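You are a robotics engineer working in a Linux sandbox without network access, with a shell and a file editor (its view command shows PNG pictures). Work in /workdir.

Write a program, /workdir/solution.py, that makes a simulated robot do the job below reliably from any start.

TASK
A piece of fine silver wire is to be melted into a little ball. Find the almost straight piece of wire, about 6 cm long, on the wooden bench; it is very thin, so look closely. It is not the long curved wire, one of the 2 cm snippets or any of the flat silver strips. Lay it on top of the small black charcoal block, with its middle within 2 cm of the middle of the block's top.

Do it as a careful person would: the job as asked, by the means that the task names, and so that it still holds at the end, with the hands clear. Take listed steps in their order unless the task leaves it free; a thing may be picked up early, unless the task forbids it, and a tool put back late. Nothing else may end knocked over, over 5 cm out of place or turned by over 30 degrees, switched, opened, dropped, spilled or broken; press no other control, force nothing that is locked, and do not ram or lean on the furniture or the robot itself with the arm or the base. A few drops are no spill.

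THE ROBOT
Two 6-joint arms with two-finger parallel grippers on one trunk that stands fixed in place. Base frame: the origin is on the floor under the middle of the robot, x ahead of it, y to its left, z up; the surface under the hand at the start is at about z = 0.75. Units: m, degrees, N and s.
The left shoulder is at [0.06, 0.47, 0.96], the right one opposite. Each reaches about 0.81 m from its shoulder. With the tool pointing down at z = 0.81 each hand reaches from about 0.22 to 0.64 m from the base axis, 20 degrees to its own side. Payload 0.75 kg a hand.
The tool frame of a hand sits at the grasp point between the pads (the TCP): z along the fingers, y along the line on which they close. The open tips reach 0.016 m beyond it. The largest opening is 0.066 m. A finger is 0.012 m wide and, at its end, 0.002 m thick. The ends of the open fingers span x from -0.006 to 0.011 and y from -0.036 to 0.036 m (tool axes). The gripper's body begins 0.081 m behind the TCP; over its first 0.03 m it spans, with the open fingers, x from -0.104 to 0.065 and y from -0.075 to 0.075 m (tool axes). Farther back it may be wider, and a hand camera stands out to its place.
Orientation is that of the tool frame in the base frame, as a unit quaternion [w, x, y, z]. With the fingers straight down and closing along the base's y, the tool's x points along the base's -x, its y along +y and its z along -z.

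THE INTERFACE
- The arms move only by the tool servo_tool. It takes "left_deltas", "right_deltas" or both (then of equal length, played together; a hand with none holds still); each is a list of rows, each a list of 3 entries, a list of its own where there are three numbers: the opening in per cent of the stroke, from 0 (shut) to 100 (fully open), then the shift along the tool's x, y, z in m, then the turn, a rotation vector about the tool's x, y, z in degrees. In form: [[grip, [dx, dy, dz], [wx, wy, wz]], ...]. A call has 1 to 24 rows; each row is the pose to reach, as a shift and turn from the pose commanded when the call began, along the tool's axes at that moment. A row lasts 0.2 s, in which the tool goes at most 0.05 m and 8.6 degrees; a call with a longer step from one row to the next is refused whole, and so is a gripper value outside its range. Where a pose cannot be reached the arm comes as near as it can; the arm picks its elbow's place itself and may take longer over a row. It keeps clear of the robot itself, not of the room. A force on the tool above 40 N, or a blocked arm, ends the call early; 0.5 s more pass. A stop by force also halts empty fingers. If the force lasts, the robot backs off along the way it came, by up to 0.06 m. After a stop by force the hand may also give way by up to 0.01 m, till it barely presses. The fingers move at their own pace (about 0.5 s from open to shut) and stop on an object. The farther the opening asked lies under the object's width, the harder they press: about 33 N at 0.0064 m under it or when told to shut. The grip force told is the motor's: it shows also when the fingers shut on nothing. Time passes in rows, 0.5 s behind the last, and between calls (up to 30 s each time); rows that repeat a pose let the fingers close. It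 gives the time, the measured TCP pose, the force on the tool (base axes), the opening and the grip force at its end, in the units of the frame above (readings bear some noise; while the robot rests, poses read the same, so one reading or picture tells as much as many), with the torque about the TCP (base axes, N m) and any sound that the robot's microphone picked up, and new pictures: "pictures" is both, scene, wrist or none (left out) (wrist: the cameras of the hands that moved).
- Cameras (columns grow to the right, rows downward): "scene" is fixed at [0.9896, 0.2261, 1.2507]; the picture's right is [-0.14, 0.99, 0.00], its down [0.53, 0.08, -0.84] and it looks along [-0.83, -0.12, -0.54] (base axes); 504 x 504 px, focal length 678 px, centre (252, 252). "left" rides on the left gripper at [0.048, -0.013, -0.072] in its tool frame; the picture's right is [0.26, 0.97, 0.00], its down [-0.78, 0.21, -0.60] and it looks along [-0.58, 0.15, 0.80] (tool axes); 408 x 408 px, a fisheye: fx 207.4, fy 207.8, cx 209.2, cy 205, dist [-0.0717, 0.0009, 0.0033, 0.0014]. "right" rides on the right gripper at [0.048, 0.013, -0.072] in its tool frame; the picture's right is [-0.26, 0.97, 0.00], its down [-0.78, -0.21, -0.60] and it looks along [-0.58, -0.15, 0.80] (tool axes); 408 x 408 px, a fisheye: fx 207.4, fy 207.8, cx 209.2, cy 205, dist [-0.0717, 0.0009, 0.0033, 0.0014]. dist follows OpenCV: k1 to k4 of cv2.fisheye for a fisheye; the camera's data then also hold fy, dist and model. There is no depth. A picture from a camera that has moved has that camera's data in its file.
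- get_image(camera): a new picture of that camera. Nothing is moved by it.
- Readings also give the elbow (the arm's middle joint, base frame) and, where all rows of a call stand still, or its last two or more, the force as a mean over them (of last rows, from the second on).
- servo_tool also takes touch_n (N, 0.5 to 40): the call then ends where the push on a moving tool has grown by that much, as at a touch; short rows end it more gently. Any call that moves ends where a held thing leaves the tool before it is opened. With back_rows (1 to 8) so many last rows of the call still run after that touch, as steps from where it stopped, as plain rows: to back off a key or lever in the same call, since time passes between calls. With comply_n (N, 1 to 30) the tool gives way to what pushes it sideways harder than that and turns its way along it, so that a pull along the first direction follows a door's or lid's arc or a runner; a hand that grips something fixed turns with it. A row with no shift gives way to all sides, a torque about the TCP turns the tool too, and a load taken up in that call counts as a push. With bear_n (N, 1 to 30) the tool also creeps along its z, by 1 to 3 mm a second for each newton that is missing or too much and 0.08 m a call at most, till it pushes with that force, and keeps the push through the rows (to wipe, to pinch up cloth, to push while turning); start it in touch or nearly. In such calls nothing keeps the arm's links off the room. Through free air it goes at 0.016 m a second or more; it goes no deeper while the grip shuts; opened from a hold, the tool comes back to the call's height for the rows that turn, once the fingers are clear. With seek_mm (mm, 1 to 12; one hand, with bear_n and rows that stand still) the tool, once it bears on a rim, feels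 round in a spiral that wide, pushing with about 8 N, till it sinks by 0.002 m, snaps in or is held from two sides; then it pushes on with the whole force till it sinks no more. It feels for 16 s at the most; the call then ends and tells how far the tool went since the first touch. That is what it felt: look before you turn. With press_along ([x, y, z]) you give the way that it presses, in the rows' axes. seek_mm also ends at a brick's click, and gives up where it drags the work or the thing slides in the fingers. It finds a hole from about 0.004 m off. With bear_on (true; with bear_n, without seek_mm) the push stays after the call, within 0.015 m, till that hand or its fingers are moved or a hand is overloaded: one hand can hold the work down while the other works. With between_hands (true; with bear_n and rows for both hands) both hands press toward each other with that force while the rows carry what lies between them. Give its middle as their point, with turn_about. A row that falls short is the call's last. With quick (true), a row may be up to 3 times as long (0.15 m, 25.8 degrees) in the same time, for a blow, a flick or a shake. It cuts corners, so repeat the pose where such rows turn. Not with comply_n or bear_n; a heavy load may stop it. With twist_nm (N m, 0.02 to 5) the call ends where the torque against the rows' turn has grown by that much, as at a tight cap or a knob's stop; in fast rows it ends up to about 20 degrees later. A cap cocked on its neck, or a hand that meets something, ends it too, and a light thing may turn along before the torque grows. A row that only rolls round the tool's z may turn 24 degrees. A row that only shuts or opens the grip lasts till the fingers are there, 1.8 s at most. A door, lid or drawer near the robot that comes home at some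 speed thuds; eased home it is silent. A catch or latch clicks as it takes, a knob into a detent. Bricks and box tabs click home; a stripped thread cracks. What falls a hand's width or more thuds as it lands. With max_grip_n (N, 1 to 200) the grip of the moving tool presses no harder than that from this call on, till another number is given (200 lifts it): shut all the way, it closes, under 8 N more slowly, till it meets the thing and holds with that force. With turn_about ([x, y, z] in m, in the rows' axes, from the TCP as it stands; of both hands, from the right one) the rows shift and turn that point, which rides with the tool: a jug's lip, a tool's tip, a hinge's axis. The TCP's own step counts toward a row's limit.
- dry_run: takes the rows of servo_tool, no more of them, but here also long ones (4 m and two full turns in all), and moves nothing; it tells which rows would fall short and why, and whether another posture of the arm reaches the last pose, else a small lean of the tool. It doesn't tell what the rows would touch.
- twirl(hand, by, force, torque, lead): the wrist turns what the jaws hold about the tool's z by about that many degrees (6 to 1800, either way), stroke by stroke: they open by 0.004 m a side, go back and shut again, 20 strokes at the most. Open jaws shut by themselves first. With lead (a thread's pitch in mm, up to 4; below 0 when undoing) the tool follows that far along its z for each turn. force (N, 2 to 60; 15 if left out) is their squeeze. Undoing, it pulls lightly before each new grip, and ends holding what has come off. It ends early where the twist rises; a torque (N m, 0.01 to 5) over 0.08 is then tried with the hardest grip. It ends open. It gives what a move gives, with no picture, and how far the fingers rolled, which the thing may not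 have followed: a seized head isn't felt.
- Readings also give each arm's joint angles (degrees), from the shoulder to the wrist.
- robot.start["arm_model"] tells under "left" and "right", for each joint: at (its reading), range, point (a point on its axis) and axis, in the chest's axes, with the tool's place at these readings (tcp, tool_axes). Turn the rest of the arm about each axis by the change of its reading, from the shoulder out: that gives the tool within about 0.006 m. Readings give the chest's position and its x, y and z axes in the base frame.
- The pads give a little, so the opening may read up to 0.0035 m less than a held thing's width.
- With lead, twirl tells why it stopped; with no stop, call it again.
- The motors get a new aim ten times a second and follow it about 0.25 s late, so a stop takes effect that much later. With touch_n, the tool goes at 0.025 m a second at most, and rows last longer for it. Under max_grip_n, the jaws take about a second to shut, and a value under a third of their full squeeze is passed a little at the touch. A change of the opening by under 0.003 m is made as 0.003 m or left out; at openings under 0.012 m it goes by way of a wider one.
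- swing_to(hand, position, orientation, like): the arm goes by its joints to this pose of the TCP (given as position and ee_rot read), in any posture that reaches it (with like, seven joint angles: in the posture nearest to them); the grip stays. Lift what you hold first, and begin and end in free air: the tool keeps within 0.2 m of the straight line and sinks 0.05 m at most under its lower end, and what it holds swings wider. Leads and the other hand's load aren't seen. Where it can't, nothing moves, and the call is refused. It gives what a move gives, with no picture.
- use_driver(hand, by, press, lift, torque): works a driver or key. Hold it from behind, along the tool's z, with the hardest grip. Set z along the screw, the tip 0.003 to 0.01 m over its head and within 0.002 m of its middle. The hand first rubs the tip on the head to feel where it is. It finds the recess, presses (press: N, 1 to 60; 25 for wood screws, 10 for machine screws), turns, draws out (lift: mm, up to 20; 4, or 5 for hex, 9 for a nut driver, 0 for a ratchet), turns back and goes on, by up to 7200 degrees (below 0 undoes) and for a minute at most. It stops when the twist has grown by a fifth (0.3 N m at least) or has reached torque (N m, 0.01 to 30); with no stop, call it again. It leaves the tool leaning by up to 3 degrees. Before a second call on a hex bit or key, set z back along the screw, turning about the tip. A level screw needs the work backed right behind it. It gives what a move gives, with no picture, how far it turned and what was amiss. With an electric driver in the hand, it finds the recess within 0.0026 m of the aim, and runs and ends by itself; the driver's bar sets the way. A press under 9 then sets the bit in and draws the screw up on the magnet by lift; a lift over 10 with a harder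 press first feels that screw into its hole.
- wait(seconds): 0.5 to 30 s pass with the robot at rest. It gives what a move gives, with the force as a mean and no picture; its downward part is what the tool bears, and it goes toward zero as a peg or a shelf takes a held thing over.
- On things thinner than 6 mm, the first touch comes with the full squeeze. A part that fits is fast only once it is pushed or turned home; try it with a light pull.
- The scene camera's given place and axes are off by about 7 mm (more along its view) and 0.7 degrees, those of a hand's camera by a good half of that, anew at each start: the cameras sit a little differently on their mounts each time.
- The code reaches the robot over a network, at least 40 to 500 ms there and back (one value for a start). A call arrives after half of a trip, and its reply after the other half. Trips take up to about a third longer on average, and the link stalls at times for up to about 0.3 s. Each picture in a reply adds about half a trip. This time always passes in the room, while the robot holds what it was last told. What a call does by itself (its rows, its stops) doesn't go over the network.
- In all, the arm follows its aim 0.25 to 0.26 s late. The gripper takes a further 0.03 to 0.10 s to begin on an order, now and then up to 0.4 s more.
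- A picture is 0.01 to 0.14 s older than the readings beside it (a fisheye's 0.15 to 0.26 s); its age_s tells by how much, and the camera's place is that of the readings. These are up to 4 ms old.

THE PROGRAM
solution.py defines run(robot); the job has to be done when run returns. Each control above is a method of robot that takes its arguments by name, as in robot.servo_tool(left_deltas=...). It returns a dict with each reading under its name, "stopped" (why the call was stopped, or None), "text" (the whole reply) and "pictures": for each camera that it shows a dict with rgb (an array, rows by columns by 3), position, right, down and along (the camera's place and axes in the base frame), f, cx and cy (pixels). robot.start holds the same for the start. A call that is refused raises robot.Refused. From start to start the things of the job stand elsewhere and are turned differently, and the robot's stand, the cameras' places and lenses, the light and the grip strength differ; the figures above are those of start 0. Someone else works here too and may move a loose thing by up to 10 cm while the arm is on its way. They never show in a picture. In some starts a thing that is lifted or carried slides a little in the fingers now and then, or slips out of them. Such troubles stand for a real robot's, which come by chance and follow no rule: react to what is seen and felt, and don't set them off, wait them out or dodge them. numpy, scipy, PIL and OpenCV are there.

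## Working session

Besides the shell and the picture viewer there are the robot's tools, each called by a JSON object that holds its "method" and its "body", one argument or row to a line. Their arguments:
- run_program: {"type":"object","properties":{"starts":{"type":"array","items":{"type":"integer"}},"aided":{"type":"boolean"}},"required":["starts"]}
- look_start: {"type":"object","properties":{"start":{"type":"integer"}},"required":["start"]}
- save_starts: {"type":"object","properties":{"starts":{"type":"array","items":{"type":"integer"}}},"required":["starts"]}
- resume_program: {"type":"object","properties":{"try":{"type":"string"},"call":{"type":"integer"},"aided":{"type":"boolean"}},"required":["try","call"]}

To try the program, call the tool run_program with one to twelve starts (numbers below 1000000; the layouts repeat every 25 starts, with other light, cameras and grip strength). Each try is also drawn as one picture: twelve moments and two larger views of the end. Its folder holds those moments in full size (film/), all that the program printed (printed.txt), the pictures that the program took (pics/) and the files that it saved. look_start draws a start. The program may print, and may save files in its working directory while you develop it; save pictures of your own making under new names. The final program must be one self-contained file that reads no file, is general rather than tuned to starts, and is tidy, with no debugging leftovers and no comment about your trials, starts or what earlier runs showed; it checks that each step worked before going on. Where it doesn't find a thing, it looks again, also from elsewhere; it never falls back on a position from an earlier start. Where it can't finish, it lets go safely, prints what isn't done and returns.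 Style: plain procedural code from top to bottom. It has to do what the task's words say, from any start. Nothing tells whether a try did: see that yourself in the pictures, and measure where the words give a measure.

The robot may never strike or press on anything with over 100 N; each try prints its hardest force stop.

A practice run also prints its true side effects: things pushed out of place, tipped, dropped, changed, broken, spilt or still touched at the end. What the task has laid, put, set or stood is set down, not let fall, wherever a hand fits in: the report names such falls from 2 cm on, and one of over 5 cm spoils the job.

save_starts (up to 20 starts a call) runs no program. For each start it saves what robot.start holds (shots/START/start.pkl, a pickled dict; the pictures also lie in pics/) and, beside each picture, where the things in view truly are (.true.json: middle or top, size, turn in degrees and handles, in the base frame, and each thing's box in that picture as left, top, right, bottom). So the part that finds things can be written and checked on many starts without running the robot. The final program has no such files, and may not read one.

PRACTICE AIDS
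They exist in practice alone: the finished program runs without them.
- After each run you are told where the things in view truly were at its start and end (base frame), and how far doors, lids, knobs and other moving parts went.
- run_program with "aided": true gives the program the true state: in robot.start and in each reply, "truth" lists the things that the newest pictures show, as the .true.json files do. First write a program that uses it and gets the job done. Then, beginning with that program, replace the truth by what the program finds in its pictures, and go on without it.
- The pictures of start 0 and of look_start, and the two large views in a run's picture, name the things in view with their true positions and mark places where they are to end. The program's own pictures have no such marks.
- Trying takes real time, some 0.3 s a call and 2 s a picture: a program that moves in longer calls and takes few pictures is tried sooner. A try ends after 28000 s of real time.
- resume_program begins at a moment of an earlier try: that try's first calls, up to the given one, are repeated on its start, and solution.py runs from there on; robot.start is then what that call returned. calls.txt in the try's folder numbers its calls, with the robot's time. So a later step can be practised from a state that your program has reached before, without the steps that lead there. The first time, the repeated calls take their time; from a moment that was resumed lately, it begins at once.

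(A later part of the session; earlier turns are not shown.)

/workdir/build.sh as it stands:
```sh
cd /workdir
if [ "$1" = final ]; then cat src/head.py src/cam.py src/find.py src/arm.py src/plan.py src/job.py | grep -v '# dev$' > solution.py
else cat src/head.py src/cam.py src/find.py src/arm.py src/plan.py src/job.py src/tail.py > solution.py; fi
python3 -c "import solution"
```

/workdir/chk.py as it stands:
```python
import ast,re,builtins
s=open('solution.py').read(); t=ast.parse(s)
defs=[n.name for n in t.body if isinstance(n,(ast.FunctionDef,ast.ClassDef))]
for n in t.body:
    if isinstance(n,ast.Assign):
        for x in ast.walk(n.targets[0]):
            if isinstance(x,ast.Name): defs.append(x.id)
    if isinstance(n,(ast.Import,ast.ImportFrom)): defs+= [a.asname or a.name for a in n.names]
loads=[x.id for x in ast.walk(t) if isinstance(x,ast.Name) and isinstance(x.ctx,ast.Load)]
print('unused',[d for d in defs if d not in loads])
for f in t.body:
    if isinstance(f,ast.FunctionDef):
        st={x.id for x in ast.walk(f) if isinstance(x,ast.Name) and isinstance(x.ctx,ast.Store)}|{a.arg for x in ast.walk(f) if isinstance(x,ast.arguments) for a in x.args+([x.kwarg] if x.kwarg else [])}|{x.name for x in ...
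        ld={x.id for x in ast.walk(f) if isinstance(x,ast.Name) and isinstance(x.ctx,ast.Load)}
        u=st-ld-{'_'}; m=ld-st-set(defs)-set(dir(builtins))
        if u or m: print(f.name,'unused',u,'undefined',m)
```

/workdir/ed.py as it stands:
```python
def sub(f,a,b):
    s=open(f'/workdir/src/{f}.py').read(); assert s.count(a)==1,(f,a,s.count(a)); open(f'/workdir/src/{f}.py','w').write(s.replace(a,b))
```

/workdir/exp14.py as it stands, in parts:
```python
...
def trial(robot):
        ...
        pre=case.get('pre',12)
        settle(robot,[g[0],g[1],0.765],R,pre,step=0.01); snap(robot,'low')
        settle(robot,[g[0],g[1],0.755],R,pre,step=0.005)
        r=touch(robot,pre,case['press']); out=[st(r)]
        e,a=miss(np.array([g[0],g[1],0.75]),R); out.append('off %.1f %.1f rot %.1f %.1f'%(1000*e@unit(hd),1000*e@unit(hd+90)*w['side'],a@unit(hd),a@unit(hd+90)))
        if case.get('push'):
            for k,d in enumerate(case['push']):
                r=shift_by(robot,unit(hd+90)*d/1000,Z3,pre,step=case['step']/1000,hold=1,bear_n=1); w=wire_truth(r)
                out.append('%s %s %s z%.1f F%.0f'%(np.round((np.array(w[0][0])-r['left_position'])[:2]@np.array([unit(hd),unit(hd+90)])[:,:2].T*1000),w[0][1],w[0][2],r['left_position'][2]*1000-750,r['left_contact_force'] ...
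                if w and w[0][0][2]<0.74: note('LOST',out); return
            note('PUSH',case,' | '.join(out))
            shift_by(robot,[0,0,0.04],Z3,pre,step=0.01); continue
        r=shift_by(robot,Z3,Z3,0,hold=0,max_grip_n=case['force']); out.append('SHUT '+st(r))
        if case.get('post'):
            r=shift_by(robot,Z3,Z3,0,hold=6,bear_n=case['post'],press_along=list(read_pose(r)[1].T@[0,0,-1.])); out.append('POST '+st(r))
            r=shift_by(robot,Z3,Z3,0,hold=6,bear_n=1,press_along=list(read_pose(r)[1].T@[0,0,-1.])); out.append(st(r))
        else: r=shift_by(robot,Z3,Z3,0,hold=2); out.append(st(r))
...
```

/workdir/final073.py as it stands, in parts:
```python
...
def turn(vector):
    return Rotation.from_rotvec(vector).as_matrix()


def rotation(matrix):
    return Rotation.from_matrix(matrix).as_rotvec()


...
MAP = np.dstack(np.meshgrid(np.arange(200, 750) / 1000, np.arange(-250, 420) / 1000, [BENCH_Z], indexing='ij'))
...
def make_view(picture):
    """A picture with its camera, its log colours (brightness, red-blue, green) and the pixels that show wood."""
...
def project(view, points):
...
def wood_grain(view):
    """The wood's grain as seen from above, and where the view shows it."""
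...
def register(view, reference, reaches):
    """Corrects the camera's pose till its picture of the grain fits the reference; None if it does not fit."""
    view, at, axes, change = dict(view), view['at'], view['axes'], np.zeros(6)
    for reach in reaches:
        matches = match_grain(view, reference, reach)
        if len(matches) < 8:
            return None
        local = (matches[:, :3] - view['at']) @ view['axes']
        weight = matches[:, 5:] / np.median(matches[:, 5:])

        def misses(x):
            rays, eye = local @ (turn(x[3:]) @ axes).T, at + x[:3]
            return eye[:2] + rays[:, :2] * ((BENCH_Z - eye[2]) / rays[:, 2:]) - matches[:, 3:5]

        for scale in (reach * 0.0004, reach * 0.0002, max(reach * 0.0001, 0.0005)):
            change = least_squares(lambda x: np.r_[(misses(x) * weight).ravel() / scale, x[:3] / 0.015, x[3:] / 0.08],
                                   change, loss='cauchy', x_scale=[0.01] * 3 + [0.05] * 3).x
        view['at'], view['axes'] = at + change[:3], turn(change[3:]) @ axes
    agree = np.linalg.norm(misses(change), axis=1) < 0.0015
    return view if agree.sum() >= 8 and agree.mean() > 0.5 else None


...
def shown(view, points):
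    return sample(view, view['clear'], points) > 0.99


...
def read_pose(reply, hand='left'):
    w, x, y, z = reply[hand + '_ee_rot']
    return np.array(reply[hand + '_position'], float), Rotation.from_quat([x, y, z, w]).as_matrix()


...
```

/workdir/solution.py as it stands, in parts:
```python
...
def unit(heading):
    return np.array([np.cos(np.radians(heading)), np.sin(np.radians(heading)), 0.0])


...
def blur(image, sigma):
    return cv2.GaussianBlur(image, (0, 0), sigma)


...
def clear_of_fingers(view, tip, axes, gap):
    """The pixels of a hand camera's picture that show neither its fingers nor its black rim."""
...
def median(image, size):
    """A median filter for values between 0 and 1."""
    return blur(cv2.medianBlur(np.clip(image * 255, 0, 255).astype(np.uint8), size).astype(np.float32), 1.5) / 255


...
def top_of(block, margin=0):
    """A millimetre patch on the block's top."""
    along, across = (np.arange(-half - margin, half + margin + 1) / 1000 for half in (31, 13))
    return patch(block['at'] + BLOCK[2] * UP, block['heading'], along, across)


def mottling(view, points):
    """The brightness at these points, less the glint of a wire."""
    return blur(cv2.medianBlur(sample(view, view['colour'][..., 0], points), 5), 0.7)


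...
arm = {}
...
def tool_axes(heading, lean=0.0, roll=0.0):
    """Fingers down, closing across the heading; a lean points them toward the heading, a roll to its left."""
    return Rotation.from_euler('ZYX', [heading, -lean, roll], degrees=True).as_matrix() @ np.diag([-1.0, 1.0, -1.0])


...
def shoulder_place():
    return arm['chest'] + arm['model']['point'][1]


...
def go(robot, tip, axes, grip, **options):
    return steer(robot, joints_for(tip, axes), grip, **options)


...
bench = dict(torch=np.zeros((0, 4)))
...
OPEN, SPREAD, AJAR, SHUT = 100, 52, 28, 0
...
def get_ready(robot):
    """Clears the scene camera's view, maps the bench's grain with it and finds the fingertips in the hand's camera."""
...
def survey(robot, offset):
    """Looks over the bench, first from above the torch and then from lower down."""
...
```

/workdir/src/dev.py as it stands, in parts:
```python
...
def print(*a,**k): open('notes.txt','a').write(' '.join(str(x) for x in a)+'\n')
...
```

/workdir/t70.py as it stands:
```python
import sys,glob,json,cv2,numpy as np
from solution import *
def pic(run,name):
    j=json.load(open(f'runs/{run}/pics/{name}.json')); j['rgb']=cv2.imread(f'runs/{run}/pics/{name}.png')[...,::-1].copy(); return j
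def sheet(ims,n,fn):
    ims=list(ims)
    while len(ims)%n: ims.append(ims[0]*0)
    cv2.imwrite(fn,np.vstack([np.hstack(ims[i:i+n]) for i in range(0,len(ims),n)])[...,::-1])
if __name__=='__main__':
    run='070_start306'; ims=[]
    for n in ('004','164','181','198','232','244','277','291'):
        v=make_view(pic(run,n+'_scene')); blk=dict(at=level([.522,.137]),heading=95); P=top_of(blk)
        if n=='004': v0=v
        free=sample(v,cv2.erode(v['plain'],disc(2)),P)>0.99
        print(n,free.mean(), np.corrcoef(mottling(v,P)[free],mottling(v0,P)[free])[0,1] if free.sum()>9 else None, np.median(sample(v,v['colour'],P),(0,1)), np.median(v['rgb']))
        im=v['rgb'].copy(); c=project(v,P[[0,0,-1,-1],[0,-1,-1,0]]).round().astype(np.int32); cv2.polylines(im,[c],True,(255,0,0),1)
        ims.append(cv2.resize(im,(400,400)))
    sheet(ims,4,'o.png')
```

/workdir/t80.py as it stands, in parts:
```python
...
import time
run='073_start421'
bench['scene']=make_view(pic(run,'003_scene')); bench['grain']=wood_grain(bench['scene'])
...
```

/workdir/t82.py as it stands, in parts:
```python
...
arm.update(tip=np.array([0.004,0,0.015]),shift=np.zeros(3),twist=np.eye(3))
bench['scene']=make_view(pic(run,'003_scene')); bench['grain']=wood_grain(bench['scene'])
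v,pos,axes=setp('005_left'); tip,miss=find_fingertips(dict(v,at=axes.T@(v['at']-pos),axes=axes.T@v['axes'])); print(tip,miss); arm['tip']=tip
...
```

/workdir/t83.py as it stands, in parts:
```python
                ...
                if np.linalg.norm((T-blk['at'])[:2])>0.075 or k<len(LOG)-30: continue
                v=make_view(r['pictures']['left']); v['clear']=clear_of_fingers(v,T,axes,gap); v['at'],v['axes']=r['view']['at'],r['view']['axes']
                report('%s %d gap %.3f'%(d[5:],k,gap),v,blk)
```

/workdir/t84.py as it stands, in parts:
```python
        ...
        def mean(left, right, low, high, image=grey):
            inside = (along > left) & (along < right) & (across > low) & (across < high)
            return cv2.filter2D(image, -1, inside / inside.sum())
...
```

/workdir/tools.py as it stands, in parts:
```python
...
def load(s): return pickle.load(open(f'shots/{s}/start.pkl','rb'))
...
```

View /workdir/o.png

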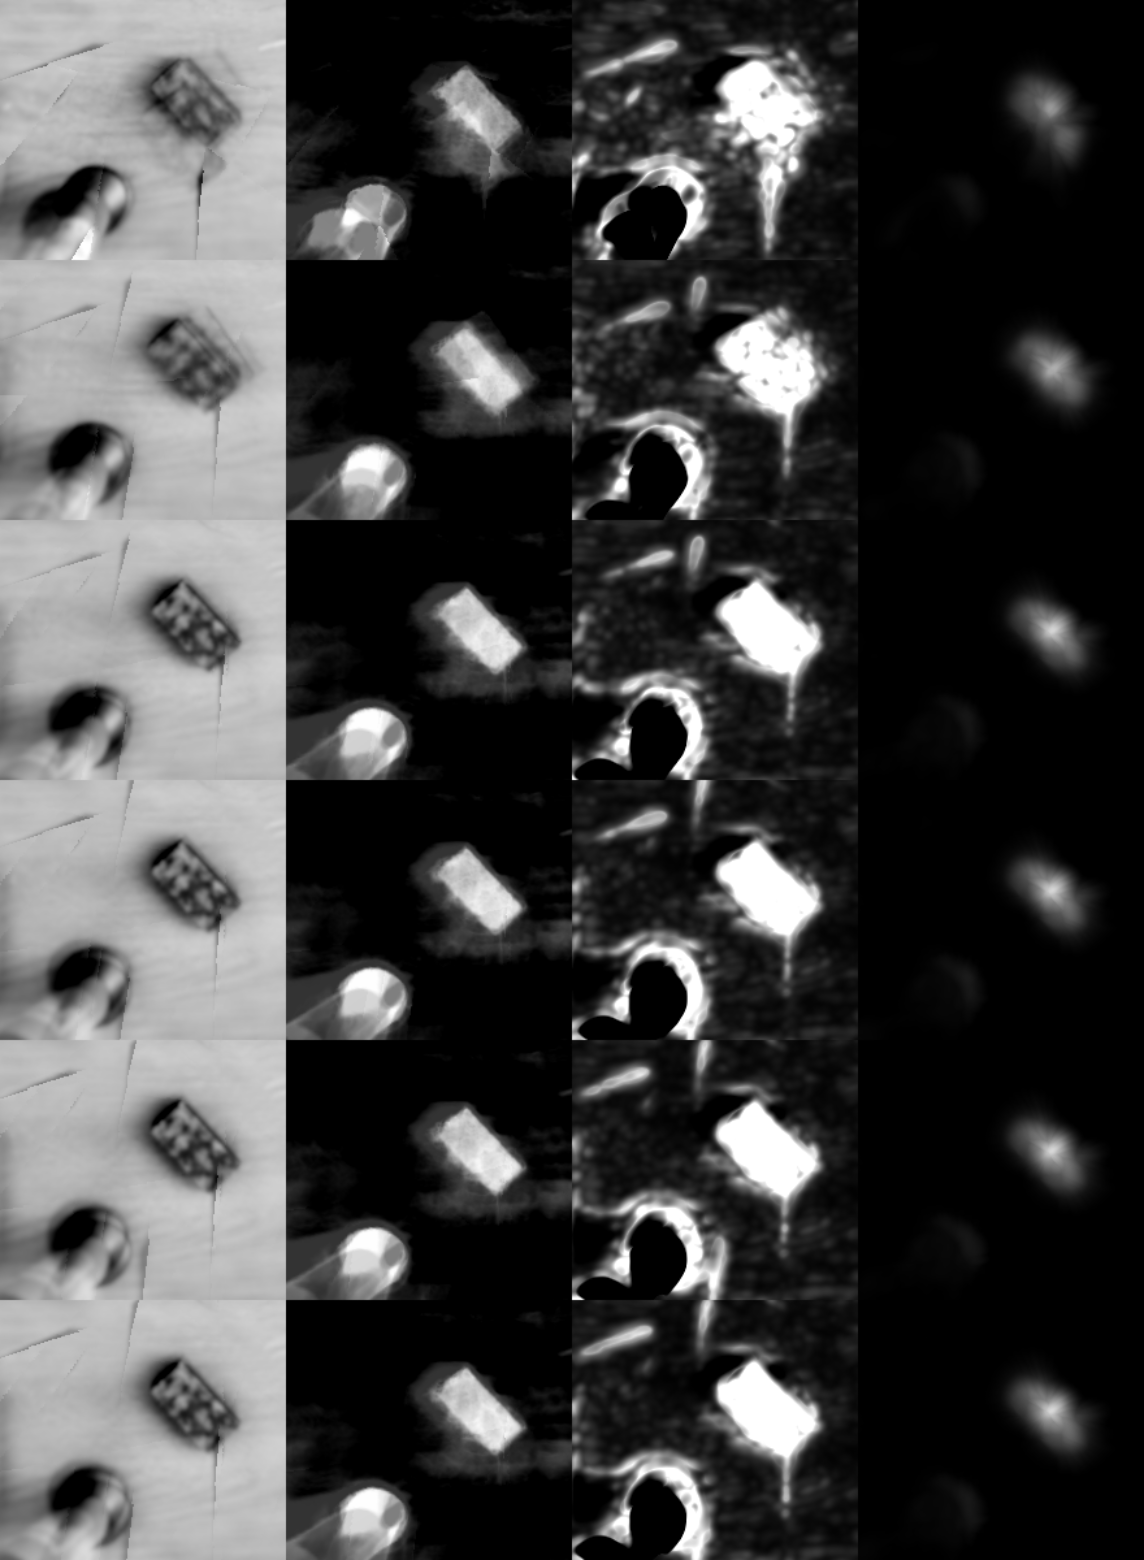

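```bash
cd /workdir; cat > t85.py <<'E'
from t70 import *
import pickle,solution as S,inspect
src=inspect.getsource(S.register).replace("    return view if","    view['agree']=(int(agree.sum()),len(agree))\n    return view if"); exec(src,S.__dict__)
run='073_start421'
start=pickle.load(open('shots/421/start.pkl','rb'))
p0,a0=read_pose(start); v0=make_view(start['pictures']['left']); M=a0.T@v0['axes']; T=a0.T@(v0['at']-p0)
scene=make_view(pic(run,'003_scene')); G=wood_grain(scene)
for n in sys.argv[1:]:
    v=make_view(pic(run,n+'_left')); axes=v['axes']@M.T; pos=v['at']-axes@T; tip=pos+axes@np.array([0.0028,-0.0047,0.0207]); at,aim=v['at'],v['axes']
    for tw,sh in (([0,0,0],[0,0,0]),([-1.1,-1.3,-10.5],[-5,0,4]),([-3.8,2,-.7],[-5,0,3])):
        t=turn(np.radians(tw)); w=dict(v,at=tip+np.array(sh)/1000+t@(at-tip),axes=t@aim); out=[]
        for re in ((25,10,4),(35,12,5,3),(25,15,10,6,4)):
            f=S.register(w,G,re)
            if f:
                t2=f['axes']@aim.T; s2=f['at']+t2@(tip-at)-tip
                out.append('%s %s %s'%(np.round(s2*1000).astype(int),np.round(np.degrees(rotation(t2))).astype(int),f['agree']))
            else: out.append('-')
        print(n,tw,' | '.join(out),flush=True)
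E
(python3 t85.py 009 015 020 025 > a.txt &  python3 t85.py 030 035 039 044 > b.txt; wait); cat a.txt b.txt
cat > t86.py <<'E'
from t70 import *
import pickle,os
for d in sorted(glob.glob('runs/072_start*'))+sorted(glob.glob('runs/06[89]_start*')):
    LOG=pickle.load(open(d+'/log.pkl','rb')); out=[];allt=[];alls=[]
    for k,r in enumerate(LOG):
        if 'view' in r and r['view']['fitted']:
            pos,axes,gap,tip=r['pose']; T=pos+axes@tip; p=r['pictures']['left']; aim=Rotation.from_matrix(np.array([p['right'],p['down'],p['along']]).T).as_matrix()
            t=r['view']['axes']@aim.T; s=r['view']['at']+t@(T-np.array(p['position']))-T
            allt.append(np.degrees(rotation(t))); alls.append(s*1000)
    allt,alls=np.array(allt),np.array(alls)
    print(d[5:],len(allt),'twist max %.1f z %.1f'%(np.linalg.norm(allt,axis=1).max(),np.abs(allt[:,2]).max()),'shift max',np.abs(alls).max(0).round(),'spread',(alls.max(0)-alls.min(0)).round())
E
python3 t86.py
```

```text
009 [0, 0, 0] - | [-5  0  4] [ -1  -1 -10] (14, 26) | -
009 [-1.1, -1.3, -10.5] - | - | -
009 [-3.8, 2, -0.7] - | [ 16 -18  -9] [  4   6 -10] (13, 18) | -
015 [0, 0, 0] - | - | -
015 [-1.1, -1.3, -10.5] - | - | -
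015 [-3.8, 2, -0.7] - | - | -
020 [0, 0, 0] - | [ 60  -5 -80] [-2 21  1] (8, 15) | -
020 [-1.1, -1.3, -10.5] - | - | -
020 [-3.8, 2, -0.7] - | [-11  -2 -43] [-9  1 -4] (13, 23) | -
025 [0, 0, 0] - | - | -
025 [-1.1, -1.3, -10.5] - | - | -
025 [-3.8, 2, -0.7] - | - | -
030 [0, 0, 0] - | - | -
030 [-1.1, -1.3, -10.5] - | - | -
030 [-3.8, 2, -0.7] - | - | -
035 [0, 0, 0] - | - | -
035 [-1.1, -1.3, -10.5] - | [-17  15  28] [ -5  -2 -13] (9, 14) | -
035 [-3.8, 2, -0.7] - | [ 9 21 12] [-7  3 -2] (9, 16) | -
039 [0, 0, 0] [ -7 -11   8] [-1  3  0] (13, 22) | [19  6 -6] [-1 -1 -2] (9, 13) | -
039 [-1.1, -1.3, -10.5] - | [5 6 4] [ -4  -2 -13] (11, 14) | -
039 [-3.8, 2, -0.7] - | - | [-8 -9  8] [-1  3 -1] (14, 24)
044 [0, 0, 0] - | - | -
044 [-1.1, -1.3, -10.5] - | - | -
044 [-3.8, 2, -0.7] - | [-8 -3  2] [-3  2  0] (9, 12) | [-7 -5 13] [-3  4  0] (12, 20)
072_start300 46 twist max 4.7 z 4.0 shift max [10.  8.  6.] spread [8. 9. 3.]
072_start303 20 twist max 2.1 z 1.8 shift max [2. 3. 3.] spread [4. 5. 2.]
072_start304 21 twist max 4.3 z 2.4 shift max [7. 5. 3.] spread [11.  8.  5.]
072_start306 27 twist max 3.5 z 3.4 shift max [16.  9.  7.] spread [15. 14. 12.]
072_start309 65 twist max 6.6 z 4.3 shift max [15. 17.  5.] spread [26. 28.  9.]
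072_start313 21 twist max 2.4 z 1.7 shift max [5. 6. 8.] spread [6. 8. 5.]
072_start317 21 twist max 4.8 z 3.3 shift max [ 9. 10.  6.] spread [7. 9. 7.]
072_start318 24 twist max 14.6 z 4.3 shift max [32. 14.  8.] spread [37. 14. 12.]
072_start322 74 twist max 4.2 z 2.4 shift max [14.  6. 14.] spread [16. 11. 14.]
072_start323 21 twist max 2.0 z 1.0 shift max [12. 10.  5.] spread [16. 15.  4.]
068_start212 26 twist max 5.2 z 3.7 shift max [5. 9. 4.] spread [8. 7. 6.]
068_start213 22 twist max 2.1 z 1.4 shift max [10. 15.  3.] spread [14. 18.  6.]
068_start214 20 twist max 5.5 z 5.1 shift max [11. 16. 12.] spread [16. 19. 12.]
068_start215 20 twist max 2.9 z 2.5 shift max [18.  5.  5.] spread [18.  5.  6.]
068_start216 18 twist max 6.4 z 6.0 shift max [7. 2. 4.] spread [6. 4. 4.]
068_start217 24 twist max 4.4 z 3.4 shift max [12. 13.  8.] spread [16. 20. 11.]
068_start218 23 twist max 4.8 z 3.6 shift max [ 5. 21. 10.] spread [ 5. 18.  8.]
068_start219 20 twist max 1.3 z 0.5 shift max [ 7. 11. 12.] spread [ 6. 10.  2.]
068_start220 37 twist max 2.7 z 2.2 shift max [ 9. 23.  8.] spread [11. 20.  8.]
068_start221 18 twist max 2.6 z 1.6 shift max [5. 7. 5.] spread [9. 7. 8.]
068_start222 95 twist max 3.2 z 2.3 shift max [14. 17.  7.] spread [11. 21.  8.]
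068_start223 19 twist max 2.1 z 1.1 shift max [ 5. 14. 13.] spread [ 8. 15.  7.]
069_start224 22 twist max 3.7 z 2.8 shift max [13. 10.  6.] spread [18. 16.  8.]
069_start234 45 twist max 6.5 z 2.5 shift max [12. 11. 11.] spread [12. 22. 10.]
069_start235 28 twist max 4.9 z 3.1 shift max [ 8. 16.  5.] spread [16. 26.  9.]
069_start236 23 twist max 3.9 z 1.1 shift max [ 9. 11.  6.] spread [16. 14. 11.]
069_start237 25 twist max 5.2 z 4.1 shift max [21.  4.  2.] spread [17.  7.  4.]
069_start242 19 twist max 5.0 z 3.7 shift max [7. 6. 5.] spread [ 7. 10.  8.]
069_start243 24 twist max 5.6 z 4.6 shift max [5. 6. 2.] spread [8. 9. 4.]
069_start247 39 twist max 3.3 z 1.3 shift max [14. 12.  4.] spread [15. 13.  6.]
069_start272 29 twist max 2.7 z 1.3 shift max [19. 12.  7.] spread [19. 10.  5.]
```

View /workdir/runs/073_start421/pics/003_scene.png

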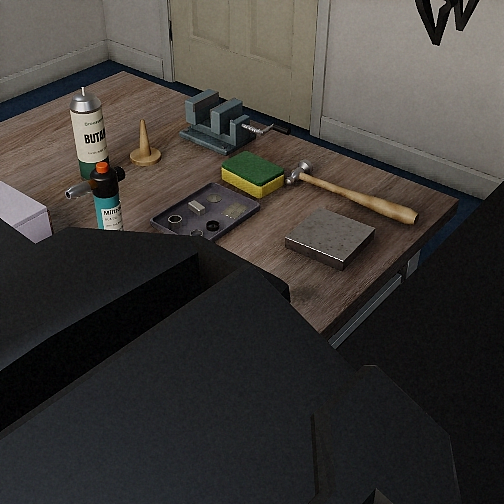

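```bash
cd /workdir; cat > t87.py <<'E'
from t70 import *
import os,pickle
Z=np.s_[70:380,200:530]
rows={}
for d in sorted(glob.glob('runs/0[67]*_start*')):
    f=sorted(glob.glob(d+'/pics/00[1-9]_scene.png'))
    if not f: continue
    p=pic(d[5:],os.path.basename(f[0])[:-4]); v=make_view(p); s=wood_grain(v)[1]
    inside=shown(v,MAP)[Z].mean()
    rows[d.split('start')[1]]=(s[Z].mean(),inside,p['position'],d,f[0])
L=sorted(rows.values())
for r in L[:14]: print('%.2f %.2f'%r[:2],r[2],r[3])
print(len(L),np.round(np.percentile([r[0] for r in L],[10,25,50,75]),2))
print('behind:',[(r[3][5:],round(r[0],2),np.round(r[2],2).tolist()) for r in L if r[2][0]<0.35])
ims=[cv2.resize(cv2.imread(r[4])[...,::-1],(320,320)) for r in L[:8]]
ims+=[cv2.resize(cv2.imread('runs/073_start421/pics/%s_scene.png'%n)[...,::-1],(320,320)) for n in ('000','069','106','528')]
for n in ('000','069','106','115','528'): print(n,wood_grain(make_view(pic('073_start421',n+'_scene')))[1][Z].mean())
sheet(ims,4,'o.png')
print([ (os.path.basename(os.path.dirname(f)),np.round(pickle.load(open(f,'rb'))['pictures']['scene']['position'],2).tolist()) for f in sorted(glob.glob('shots/*/start.pkl')) if pickle.load(open(f,'rb'))['pictures']['scene']['position'][0]<0.3],len(glob.glob('shots/*/start.pkl')))
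E
python3 t87.py; sed -n 1,140p src/arm.py
```

```text
0.31 0.86 [0.3454, 0.5699, 1.3327] runs/068_start220
0.68 0.97 [-0.0807, 0.5252, 1.3839] runs/073_start421
0.71 1.00 [1.1778, -0.1292, 1.5068] runs/068_start219
0.71 1.00 [0.8947, 0.1031, 1.3361] runs/061_start19
0.72 0.80 [0.7462, 0.3425, 1.4049] runs/070_start302
0.73 0.81 [0.7003, 0.3763, 1.4073] runs/069_start237
0.74 0.99 [0.8766, -0.0844, 1.3305] runs/073_start419
0.75 0.88 [0.4516, 0.5842, 1.3275] runs/073_start420
0.76 0.96 [0.95, -0.0855, 1.2546] runs/067_start205
0.77 0.87 [0.8924, 0.3211, 1.2619] runs/069_start224
0.77 0.87 [0.8586, 0.3969, 1.2542] runs/073_start412
0.78 0.84 [0.9211, 0.4077, 1.2682] runs/065_start16
0.79 1.00 [0.5579, -0.3098, 1.4527] runs/072_start323
0.80 0.87 [0.7864, 0.454, 1.3516] runs/065_start21
91 [0.77 0.82 0.86 0.89]
behind: [('068_start220', np.float32(0.31), [0.35, 0.57, 1.33]), ('073_start421', np.float32(0.68), [-0.08, 0.53, 1.38]), ('072_start306', np.float32(0.83), [-0.11, 0.42, 1.3]), ('067_start202', np.float32(0.86), [-0.17, 0.5, 1.25])]
000 0.76391983
069 0.52694035
106 0.55026394
115 0.63414466
528 0.55186707
[('1012', [0.28, 0.51, 1.37]), ('421', [-0.08, 0.53, 1.38]), ('5', [0.0, 0.37, 1.43])] 36


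# ---------------------------------------------------------------- the left arm

JOINTS = [0, 1, 3, 4, 5, 6]
DEAD_BAND = np.array([0.3, 2.4, 0.7, 0.5, 0.7, 0.5])
SAG = np.array([0, -0.9, 0, 0, -0.2, 0])
SHOULDER = np.eye(6)[1]
PRESS = 6
arm = {}


def read_pose(reply, hand='left'):
    w, x, y, z = reply[hand + '_ee_rot']
    return np.array(reply[hand + '_position'], float), Rotation.from_quat([x, y, z, w]).as_matrix()


def tool_axes(heading, lean=0.0, roll=0.0):
    """Fingers down, closing across the heading; a lean points them toward the heading, a roll to its left."""
    return Rotation.from_euler('ZYX', [heading, -lean, roll], degrees=True).as_matrix() @ np.diag([-1.0, 1.0, -1.0])


def forward(angles):
    """Tool position, tool axes and Jacobian (per degree) at these joint angles."""
    model = arm['model']
    axes, origin, links = np.eye(3), np.zeros(3), []
    for joint, angle in zip(JOINTS, angles):
        axis = np.array(model['axis'][joint]) / np.linalg.norm(model['axis'][joint])
        point = np.array(model['point'][joint])
        links.append((axes @ axis, axes @ point + origin))
        bend = turn(axis * np.radians(angle - model['at'][joint]))
        origin = origin + axes @ (point - bend @ point)
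        axes = axes @ bend
    tcp = axes @ np.array(model['tcp']) + origin
    jacobian = np.radians([np.r_[np.cross(axis, tcp - point), axis] for axis, point in links]).T
    return tcp + arm['chest'], axes @ Rotation.from_matrix(np.array(model['tool_axes']).T).as_matrix(), jacobian


def inverse(position, axes, angles):
    angles = np.array(angles, float)
    for _ in range(25):
        at, turned, jacobian = forward(angles)
        step = np.linalg.solve(jacobian, np.r_[position - at, rotation(axes @ turned.T)])
        angles += step * min(1, 20 / (np.abs(step).max() + 1e-9))
        if np.abs(step).max() < 1e-4:
            break
    return angles


def joints():
    return inverse(*read_pose(arm['reply']), np.array(arm['reply']['left_joint angles'])[JOINTS])


def command_joints():
    return inverse(*arm['command'], joints())


def tip_pose():
    """Where the middle of the fingertips truly is, and the tool's true axes."""
    position, axes = read_pose(arm['reply'])
    return position + axes @ arm['tip'] + arm['shift'], arm['twist'] @ axes


def shoulder_place():
    return arm['chest'] + arm['model']['point'][1]


def wrist_place(tip, axes):
    """Where the wrist has to be for this pose of the fingertips, from the shoulder."""
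    return tip - arm['shift'] - arm['twist'].T @ axes @ (arm['tip'] + [0, 0, 0.2]) - shoulder_place()


def joints_for(tip, axes):
    wrist, axes = wrist_place(tip, axes), arm['twist'].T @ axes
    wrist *= min(1, 0.602 / np.linalg.norm(wrist))
    guess = [-bearing(wrist), 30, 95, 0, 55, wrap(bearing(-axes[:, 0]) - bearing(wrist))]
    return inverse(shoulder_place() + wrist + 0.2 * axes[:, 2], axes, guess)


def play(robot, poses, **options):
    """Sends (grip, position, axes) rows, and keeps track of the pose that is commanded."""
    (position, axes), (grip, at, turned) = arm['command'], poses[0]
    spin = rotation(turned @ axes.T)
    shares = np.linspace(0, 1, int(max(np.linalg.norm(at - position) / 0.045, np.linalg.norm(spin) / 0.14)) + 2)[1:-1]
    poses = [(grip, position + share * (at - position), turn(share * spin) @ axes) for share in shares] + poses
    for first in range(0, len(poses), 24):
        position, axes = arm['command']
        part = poses[first:first + 24]
        rows = [[grip, list(axes.T @ (at - position)), list(np.degrees(rotation(axes.T @ turned)))]
                for grip, at, turned in part]
        arm['reply'] = robot.servo_tool(left_deltas=rows, **options)
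        arm['command'], arm['grip'] = part[-1][1:], part[-1][0]
        if arm['reply']['stopped']:
            arm['command'] = read_pose(arm['reply'])
            arm['holding'] &= 'left the tool' not in arm['reply']['stopped']
            return False
        short = re.search(r'out of reach.*?row (\d+)', arm['reply']['text'])
        if short and 'bear_n' in options:
            arm['command'] = part[int(short[1]) - 1][1:]
            return False
    return True


def move_joints(robot, angles, grip, step=0.03, hold=1, ahead=0, **options):
    """Moves the command to these joint angles; a first row takes it ahead by the joints' play."""
    limits = np.array(arm['model']['range'])[JOINTS].T + [[0.7], [-0.7]]
    start, angles = np.clip([command_joints() + ahead, angles], *limits)
    (position, axes, _), (at, turned, _) = forward(start), forward(angles)
    count = int(np.ceil(max(np.linalg.norm(at - position) / step, np.linalg.norm(rotation(turned @ axes.T)) / 0.11, 1)))
    shares = np.minimum(np.arange(int(np.abs(ahead).max() < 0.5), count + hold + 1) / count, 1)
    return play(robot, [(grip,) + forward(start + (angles - start) * share)[:2] for share in shares], **options)


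def steer(robot, goal, grip, **options):
    """One move to these joint angles, with each joint's sag and friction allowed for."""
    before = joints()
    way = np.sign(goal - before)
    moving = np.abs(goal - before) > [0.06, 0.12, 0.12, 0.18, 0.18, 0.36]
    command = command_joints()
    angles = np.where(moving, goal + arm['sag'] + way * DEAD_BAND / 2, command)
    ahead = moving * np.clip(angles - command - (goal - before), -DEAD_BAND, DEAD_BAND)
    free = move_joints(robot, angles, grip, ahead=ahead, **options)
    if free and 'out of reach' not in arm['reply']['text']:
        arm['sag'] = np.clip(arm['sag'] + moving * np.clip(0.75 * (goal - joints()), -1.5, 1.5), -5, 5)
    return free


def go(robot, tip, axes, grip, **options):
    return steer(robot, joints_for(tip, axes), grip, **options)


def settle(robot, goal, grip, **options):
    """Repeats the move till the fingertips are there, but not against something that holds them up."""
    (position, axes, _), sag, heights = forward(goal), arm['sag'].copy(), []
    for within in (0.0014, 0.0014, 0.0016, 0.002, 0.0023, 0.0025, 0.0028, 0.003):
        free = steer(robot, goal, grip, **options)
        at, turned = read_pose(arm['reply'])
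        heights.append(at[2] - position[2])
        if not free or (len(heights) > 2 and min(heights[-3:]) > 0.002 and np.ptp(heights[-3:]) < 0.001):
            arm['sag'] = sag
```

View /workdir/o.png

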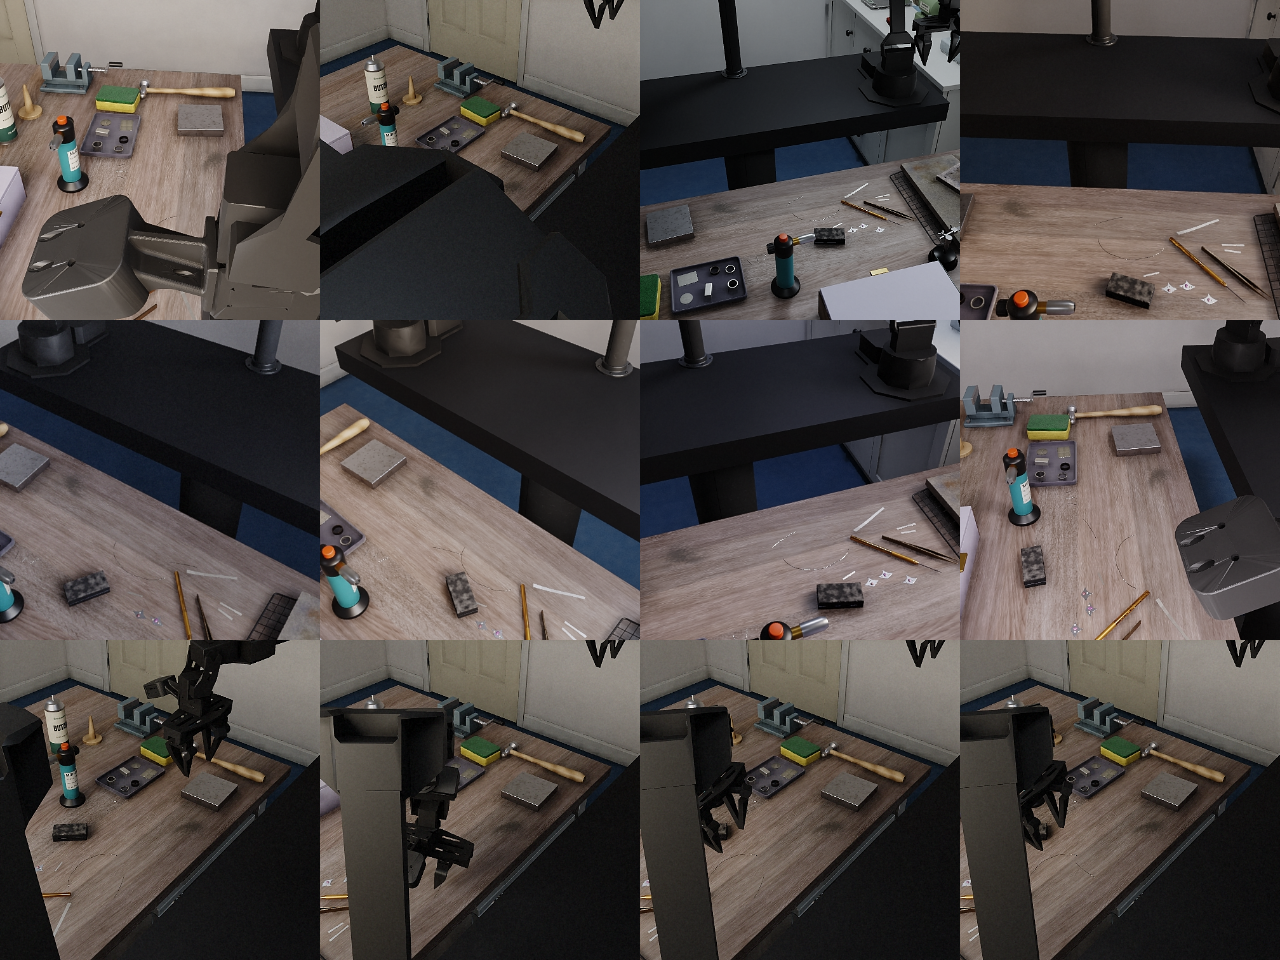

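```bash
cd /workdir; cat > t88.py <<'E'
from t70 import *
import os,pickle
L=[]
for f in sorted(glob.glob('shots/*/start.pkl')):
    s=pickle.load(open(f,'rb')); L.append((s['left_position'][1],f,s))
L.sort(key=lambda r:-r[0]); ims=[]
def draw(p):
    v=make_view(p); im=(255*(v['rgb']/255)**0.7).astype('u1').copy()
    for P,c in (([.34,.75,.75],(255,0,0)),([.34,.75,1.03],(255,255,0)),([.3,.45,.75],(0,255,0)),([.34,1.0,.75],(0,255,255))):
        q=project(v,np.array([P]))[0]
        if np.abs(q).max()<2000: cv2.circle(im,tuple(int(x) for x in q),4,c,1)
    return cv2.resize(im,(500,500))
for y,f,s in L[:6]: print(f,s['left_position']); ims.append(draw(s['pictures']['left']))
S=sorted(L,key=lambda r:-np.array(r[2]['pictures']['scene']['along'])[1])
for y,f,s in S[:3]: print(f,s['pictures']['scene']['position']); ims.append(draw(s['pictures']['scene']))
sheet(ims,3,'o.png')
print(L[0][2]['arm_model']['left']['range'])
print([(f.split('/')[1],np.round(s['pictures']['scene']['position'],2).tolist()) for y,f,s in L if np.hypot(s['pictures']['scene']['position'][0]-.06,s['pictures']['scene']['position'][1]-.47)<.55])
E
python3 t88.py
```

```text
shots/7/start.pkl [0.3925, 0.4237, 0.9664]
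shots/1007/start.pkl [0.4152, 0.4145, 0.9911]
shots/1016/start.pkl [0.3765, 0.3757, 0.9672]
shots/1015/start.pkl [0.4241, 0.3707, 1.0279]
shots/1002/start.pkl [0.4434, 0.3403, 0.9735]
shots/421/start.pkl [0.4246, 0.34, 0.9491]
shots/1017/start.pkl [ 0.6185 -0.4467  1.3505]
shots/3/start.pkl [ 0.7579 -0.3827  1.3704]
shots/8/start.pkl [ 0.8611 -0.2813  1.2944]
[[-175.0, 175.0], [-104.0, 70.0], [0.0, 0.0], [2.0, 178.0], [-175.0, 175.0], [-105.0, 126.0], [-175.0, 175.0]]
[('421', [-0.08, 0.53, 1.38]), ('5', [0.0, 0.37, 1.43]), ('1012', [0.28, 0.51, 1.37])]
```

View /workdir/o.png

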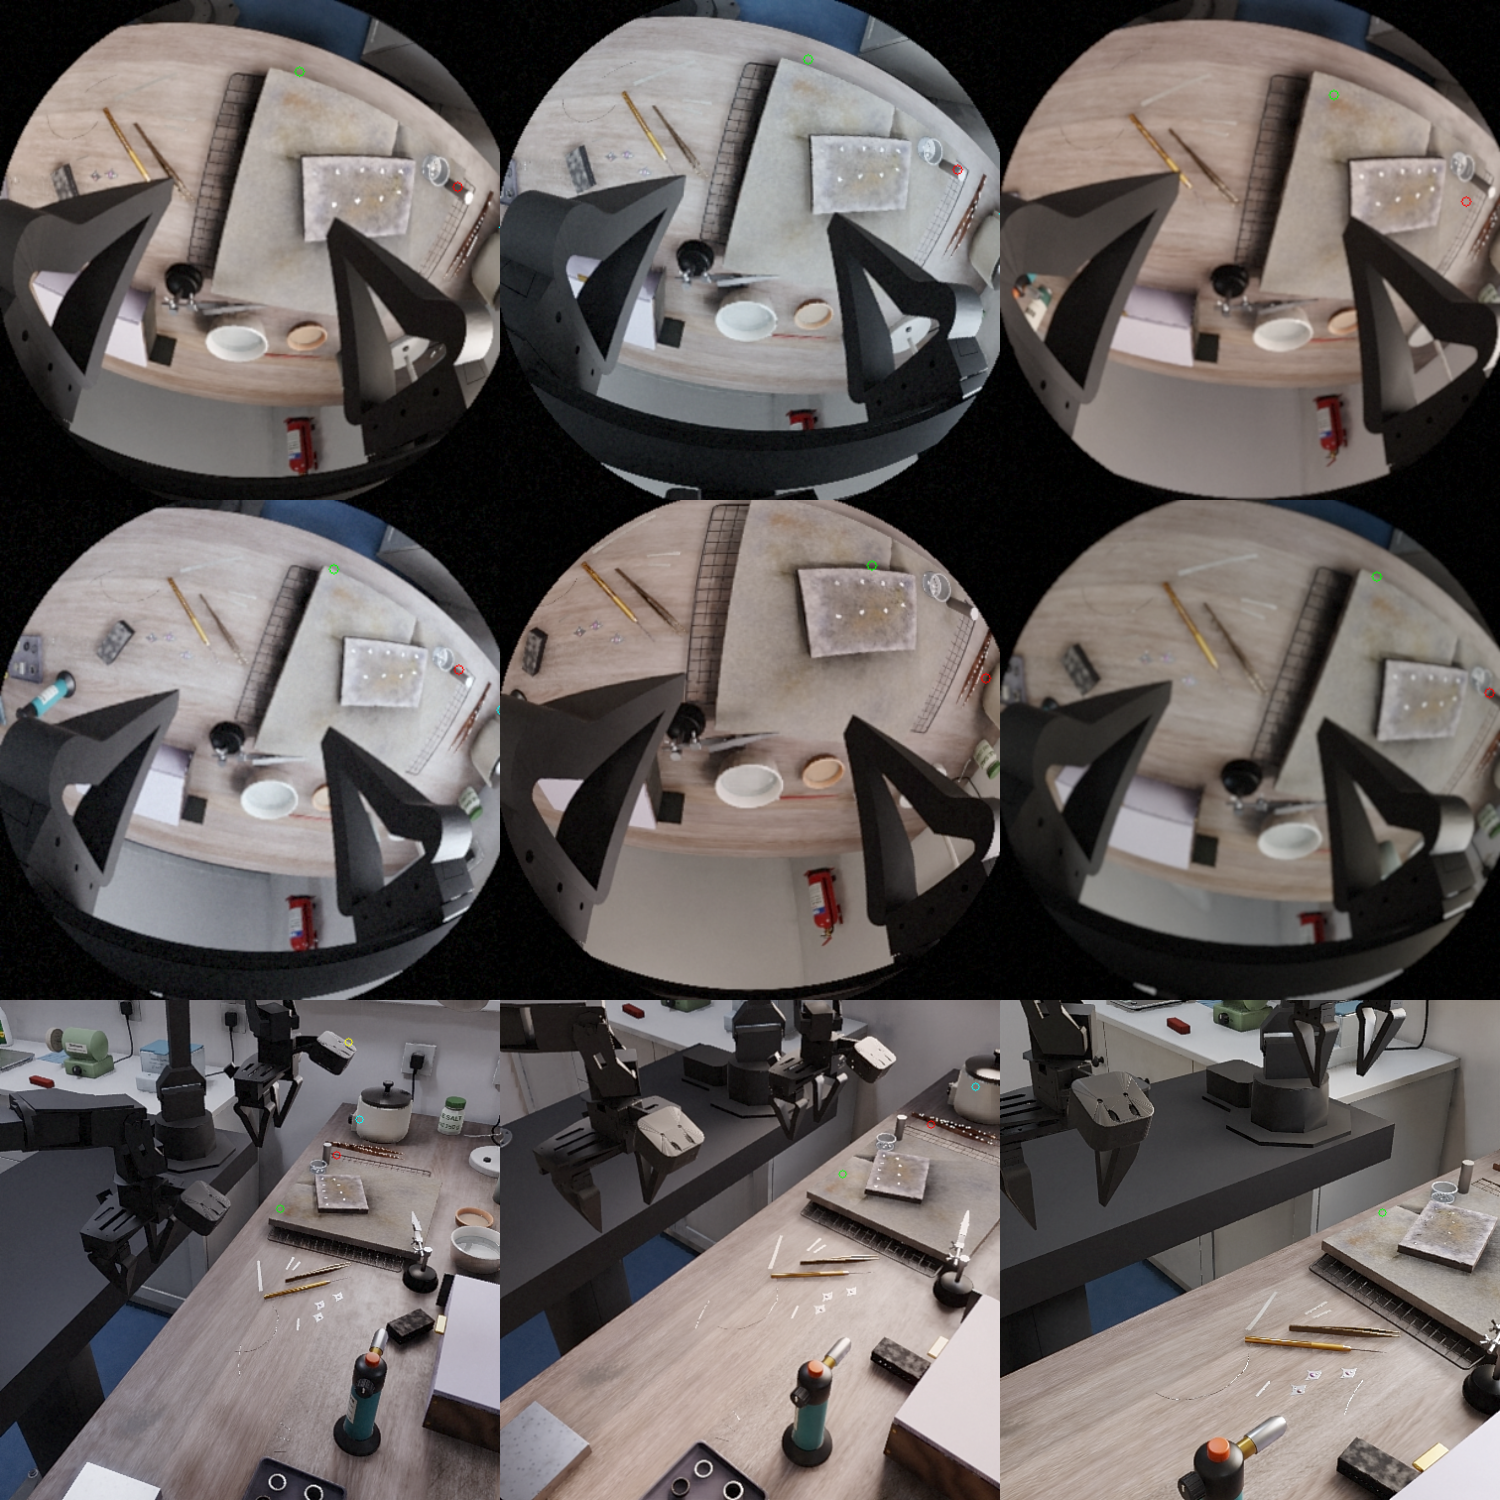

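{"method": "save_starts", "body": {
  "starts": [500,501,502,503,504,505,506,507,508,509,510,511,512,513,514,515,516,517,518,519]
}}

```text
shots/500: start.pkl, pics/000_scene.true.json, pics/000_right.true.json, pics/000_left.true.json
shots/501: start.pkl, pics/000_scene.true.json, pics/000_right.true.json, pics/000_left.true.json
shots/502: start.pkl, pics/000_scene.true.json, pics/000_right.true.json, pics/000_left.true.json
shots/503: start.pkl, pics/000_scene.true.json, pics/000_right.true.json, pics/000_left.true.json
shots/504: start.pkl, pics/000_scene.true.json, pics/000_right.true.json, pics/000_left.true.json
shots/505: start.pkl, pics/000_scene.true.json, pics/000_right.true.json, pics/000_left.true.json
shots/506: start.pkl, pics/000_scene.true.json, pics/000_right.true.json, pics/000_left.true.json
shots/507: start.pkl, pics/000_scene.true.json, pics/000_right.true.json, pics/000_left.true.json
shots/508: start.pkl, pics/000_scene.true.json, pics/000_right.true.json, pics/000_left.true.json
shots/509: start.pkl, pics/000_scene.true.json, pics/000_right.true.json, pics/000_left.true.json
shots/510: start.pkl, pics/000_scene.true.json, pics/000_right.true.json, pics/000_left.true.json
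shots/511: start.pkl, pics/000_scene.true.json, pics/000_right.true.json, pics/000_left.true.json
shots/512: start.pkl, pics/000_scene.true.json, pics/000_right.true.json, pics/000_left.true.json
shots/513: start.pkl, pics/000_scene.true.json, pics/000_right.true.json, pics/000_left.true.json
shots/514: start.pkl, pics/000_scene.true.json, pics/000_right.true.json, pics/000_left.true.json
shots/515: start.pkl, pics/000_scene.true.json, pics/000_right.true.json, pics/000_left.true.json
shots/516: start.pkl, pics/000_scene.true.json, pics/000_right.true.json, pics/000_left.true.json
shots/517: start.pkl, pics/000_scene.true.json, pics/000_right.true.json, pics/000_left.true.json
shots/518: start.pkl, pics/000_scene.true.json, pics/000_right.true.json, pics/000_left.true.json
shots/519: start.pkl, pics/000_scene.true.json, pics/000_right.true.json, pics/000_left.true.json
```

```bash
cd /workdir; python3 - <<'E'
from ed import sub
sub('job',"""    go(robot, np.array([0.3, 0.45, 1.03]), tool_axes(0), OPEN)
""","""    if np.linalg.norm((start['pictures']['scene']['position'] - shoulder_place())[:2]) < 0.45:
        go(robot, np.array([0.36, 0.74, 1.03]), tool_axes(42), OPEN)  # the camera looks past the shoulder
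    else:
        go(robot, np.array([0.3, 0.45, 1.03]), tool_axes(0), OPEN)
""")
E
cat > t89.py <<'E'
from t70 import *
import pickle,os
def contrast(view,block):
    P=top_of(block,-3); s=shown(view,P); l=mottling(view,top_of(block,8)); d=np.abs(blur(l,1)-blur(l,3))[11:-11,11:-11]
    return np.median(d[s]) if s.mean()>0.3 else np.nan
b,keep=pickle.load(open('c421.pkl','rb')); B=b['block']
for k in ('324','326','483','485','648','658','660'):
    print(k,'true %.3f'%contrast(keep[k],B),'ghost',[round(float(contrast(keep[k],dict(B,at=B['at']+d))),3) for d in ([-.006,-.038,0],[0,-.043,0],[.01,-.03,0],[0,-.03,0],[0,.04,0])])
out=[]
for d in sorted(glob.glob('runs/07[12]_start*'))+sorted(glob.glob('runs/06[789]_start*')):
    if not os.path.exists(d+'/log.pkl'): continue
    LOG=pickle.load(open(d+'/log.pkl','rb')); bs=sorted(glob.glob(d+'/bench*.pkl'),key=lambda f:int(f.split('bench')[-1][:-4]))
    blk=pickle.load(open(bs[-1],'rb'))['block']; k0=int(bs[-1].split('bench')[-1][:-4])
    for k,r in enumerate(LOG):
        if k>k0 and 'view' in r:
            pos,axes,gap,tip=r['pose']; T=pos+axes@tip
            if np.linalg.norm((T-blk['at'])[:2])>0.075 or k<len(LOG)-30: continue
            v=make_view(r['pictures']['left']); v['clear']=clear_of_fingers(v,T,axes,gap); v['at'],v['axes']=r['view']['at'],r['view']['axes']
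            out.append([contrast(v,blk)]+[contrast(v,dict(blk,at=blk['at']+s*0.034*unit(blk['heading']+90))) for s in (1,-1)])
out=np.array(out); print(len(out),np.round(np.nanpercentile(out[:,0],[0,2,10,50]),3),np.round(np.nanpercentile(out[:,1:],[50,90,98,100]),3))
E
python3 t89.py
sh build.sh final; python3 chk.py; cp solution.py cand074.py
cat >> solution.py <<'E'


def run(robot):
    get_ready(robot)
    survey(robot, np.zeros(3)) if bench.setdefault('torch', np.zeros((0, 4))) is not None else None
    print(bench['block']['at'], bench['block']['score'], arm['shift'], np.degrees(rotation(arm['twist'])), bench['edge'])
E
python3 - <<'E'
import pickle,glob,numpy as np
for s in range(500,520):
    p=pickle.load(open(f'/workdir/shots/{s}/start.pkl','rb'))['pictures']['scene']['position']; print(s,np.round(p,2),round(np.hypot(p[0]-.06,p[1]-.47),2),end='; ')
E
```

```text
324 true 0.047 ghost [0.041, 0.029, 0.046, 0.061, 0.013]
326 true 0.075 ghost [0.025, 0.022, 0.032, 0.032, nan]
483 true 0.069 ghost [0.025, 0.021, 0.029, 0.035, nan]
485 true 0.076 ghost [0.024, 0.018, 0.023, 0.029, nan]
648 true 0.079 ghost [0.022, 0.016, 0.025, 0.036, nan]
658 true 0.070 ghost [0.021, 0.017, 0.03, 0.034, nan]
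660 true 0.071 ghost [0.018, 0.015, 0.027, 0.024, 0.017]
88 [0.049 0.056 0.06  0.067] [0.017 0.03  0.042 0.054]
unused ['run']
500 [0.96 0.18 1.26] 0.95; 501 [0.97 0.36 1.28] 0.91; 502 [ 0.91 -0.29  1.71] 1.14; 503 [-0.    0.42  1.52] 0.08; 504 [0.9  0.23 1.45] 0.87; 505 [0.77 0.4  1.33] 0.71; 506 [0.83 0.13 1.4 ] 0.84; 507 [0.65 0.61 1.39] 0.61; 508 [ 1.   -0.06  1.27] 1.08; 509 [0.97 0.67 1.5 ] 0.93; 510 [0.8  0.19 1.45] 0.79; 511 [0.34 0.58 1.35] 0.3; 512 [0.86 0.23 1.35] 0.84; 513 [ 0.9  -0.09  1.41] 1.01; 514 [ 0.84 -0.02  1.42] 0.92; 515 [-0.16  0.45  1.25] 0.22; 516 [0.78 0.49 1.39] 0.72; 517 [-0.41  0.61  1.42] 0.49; 518 [ 0.85 -0.27  1.33] 1.08; 519 [ 0.95 -0.01  1.25] 1.01; 
```

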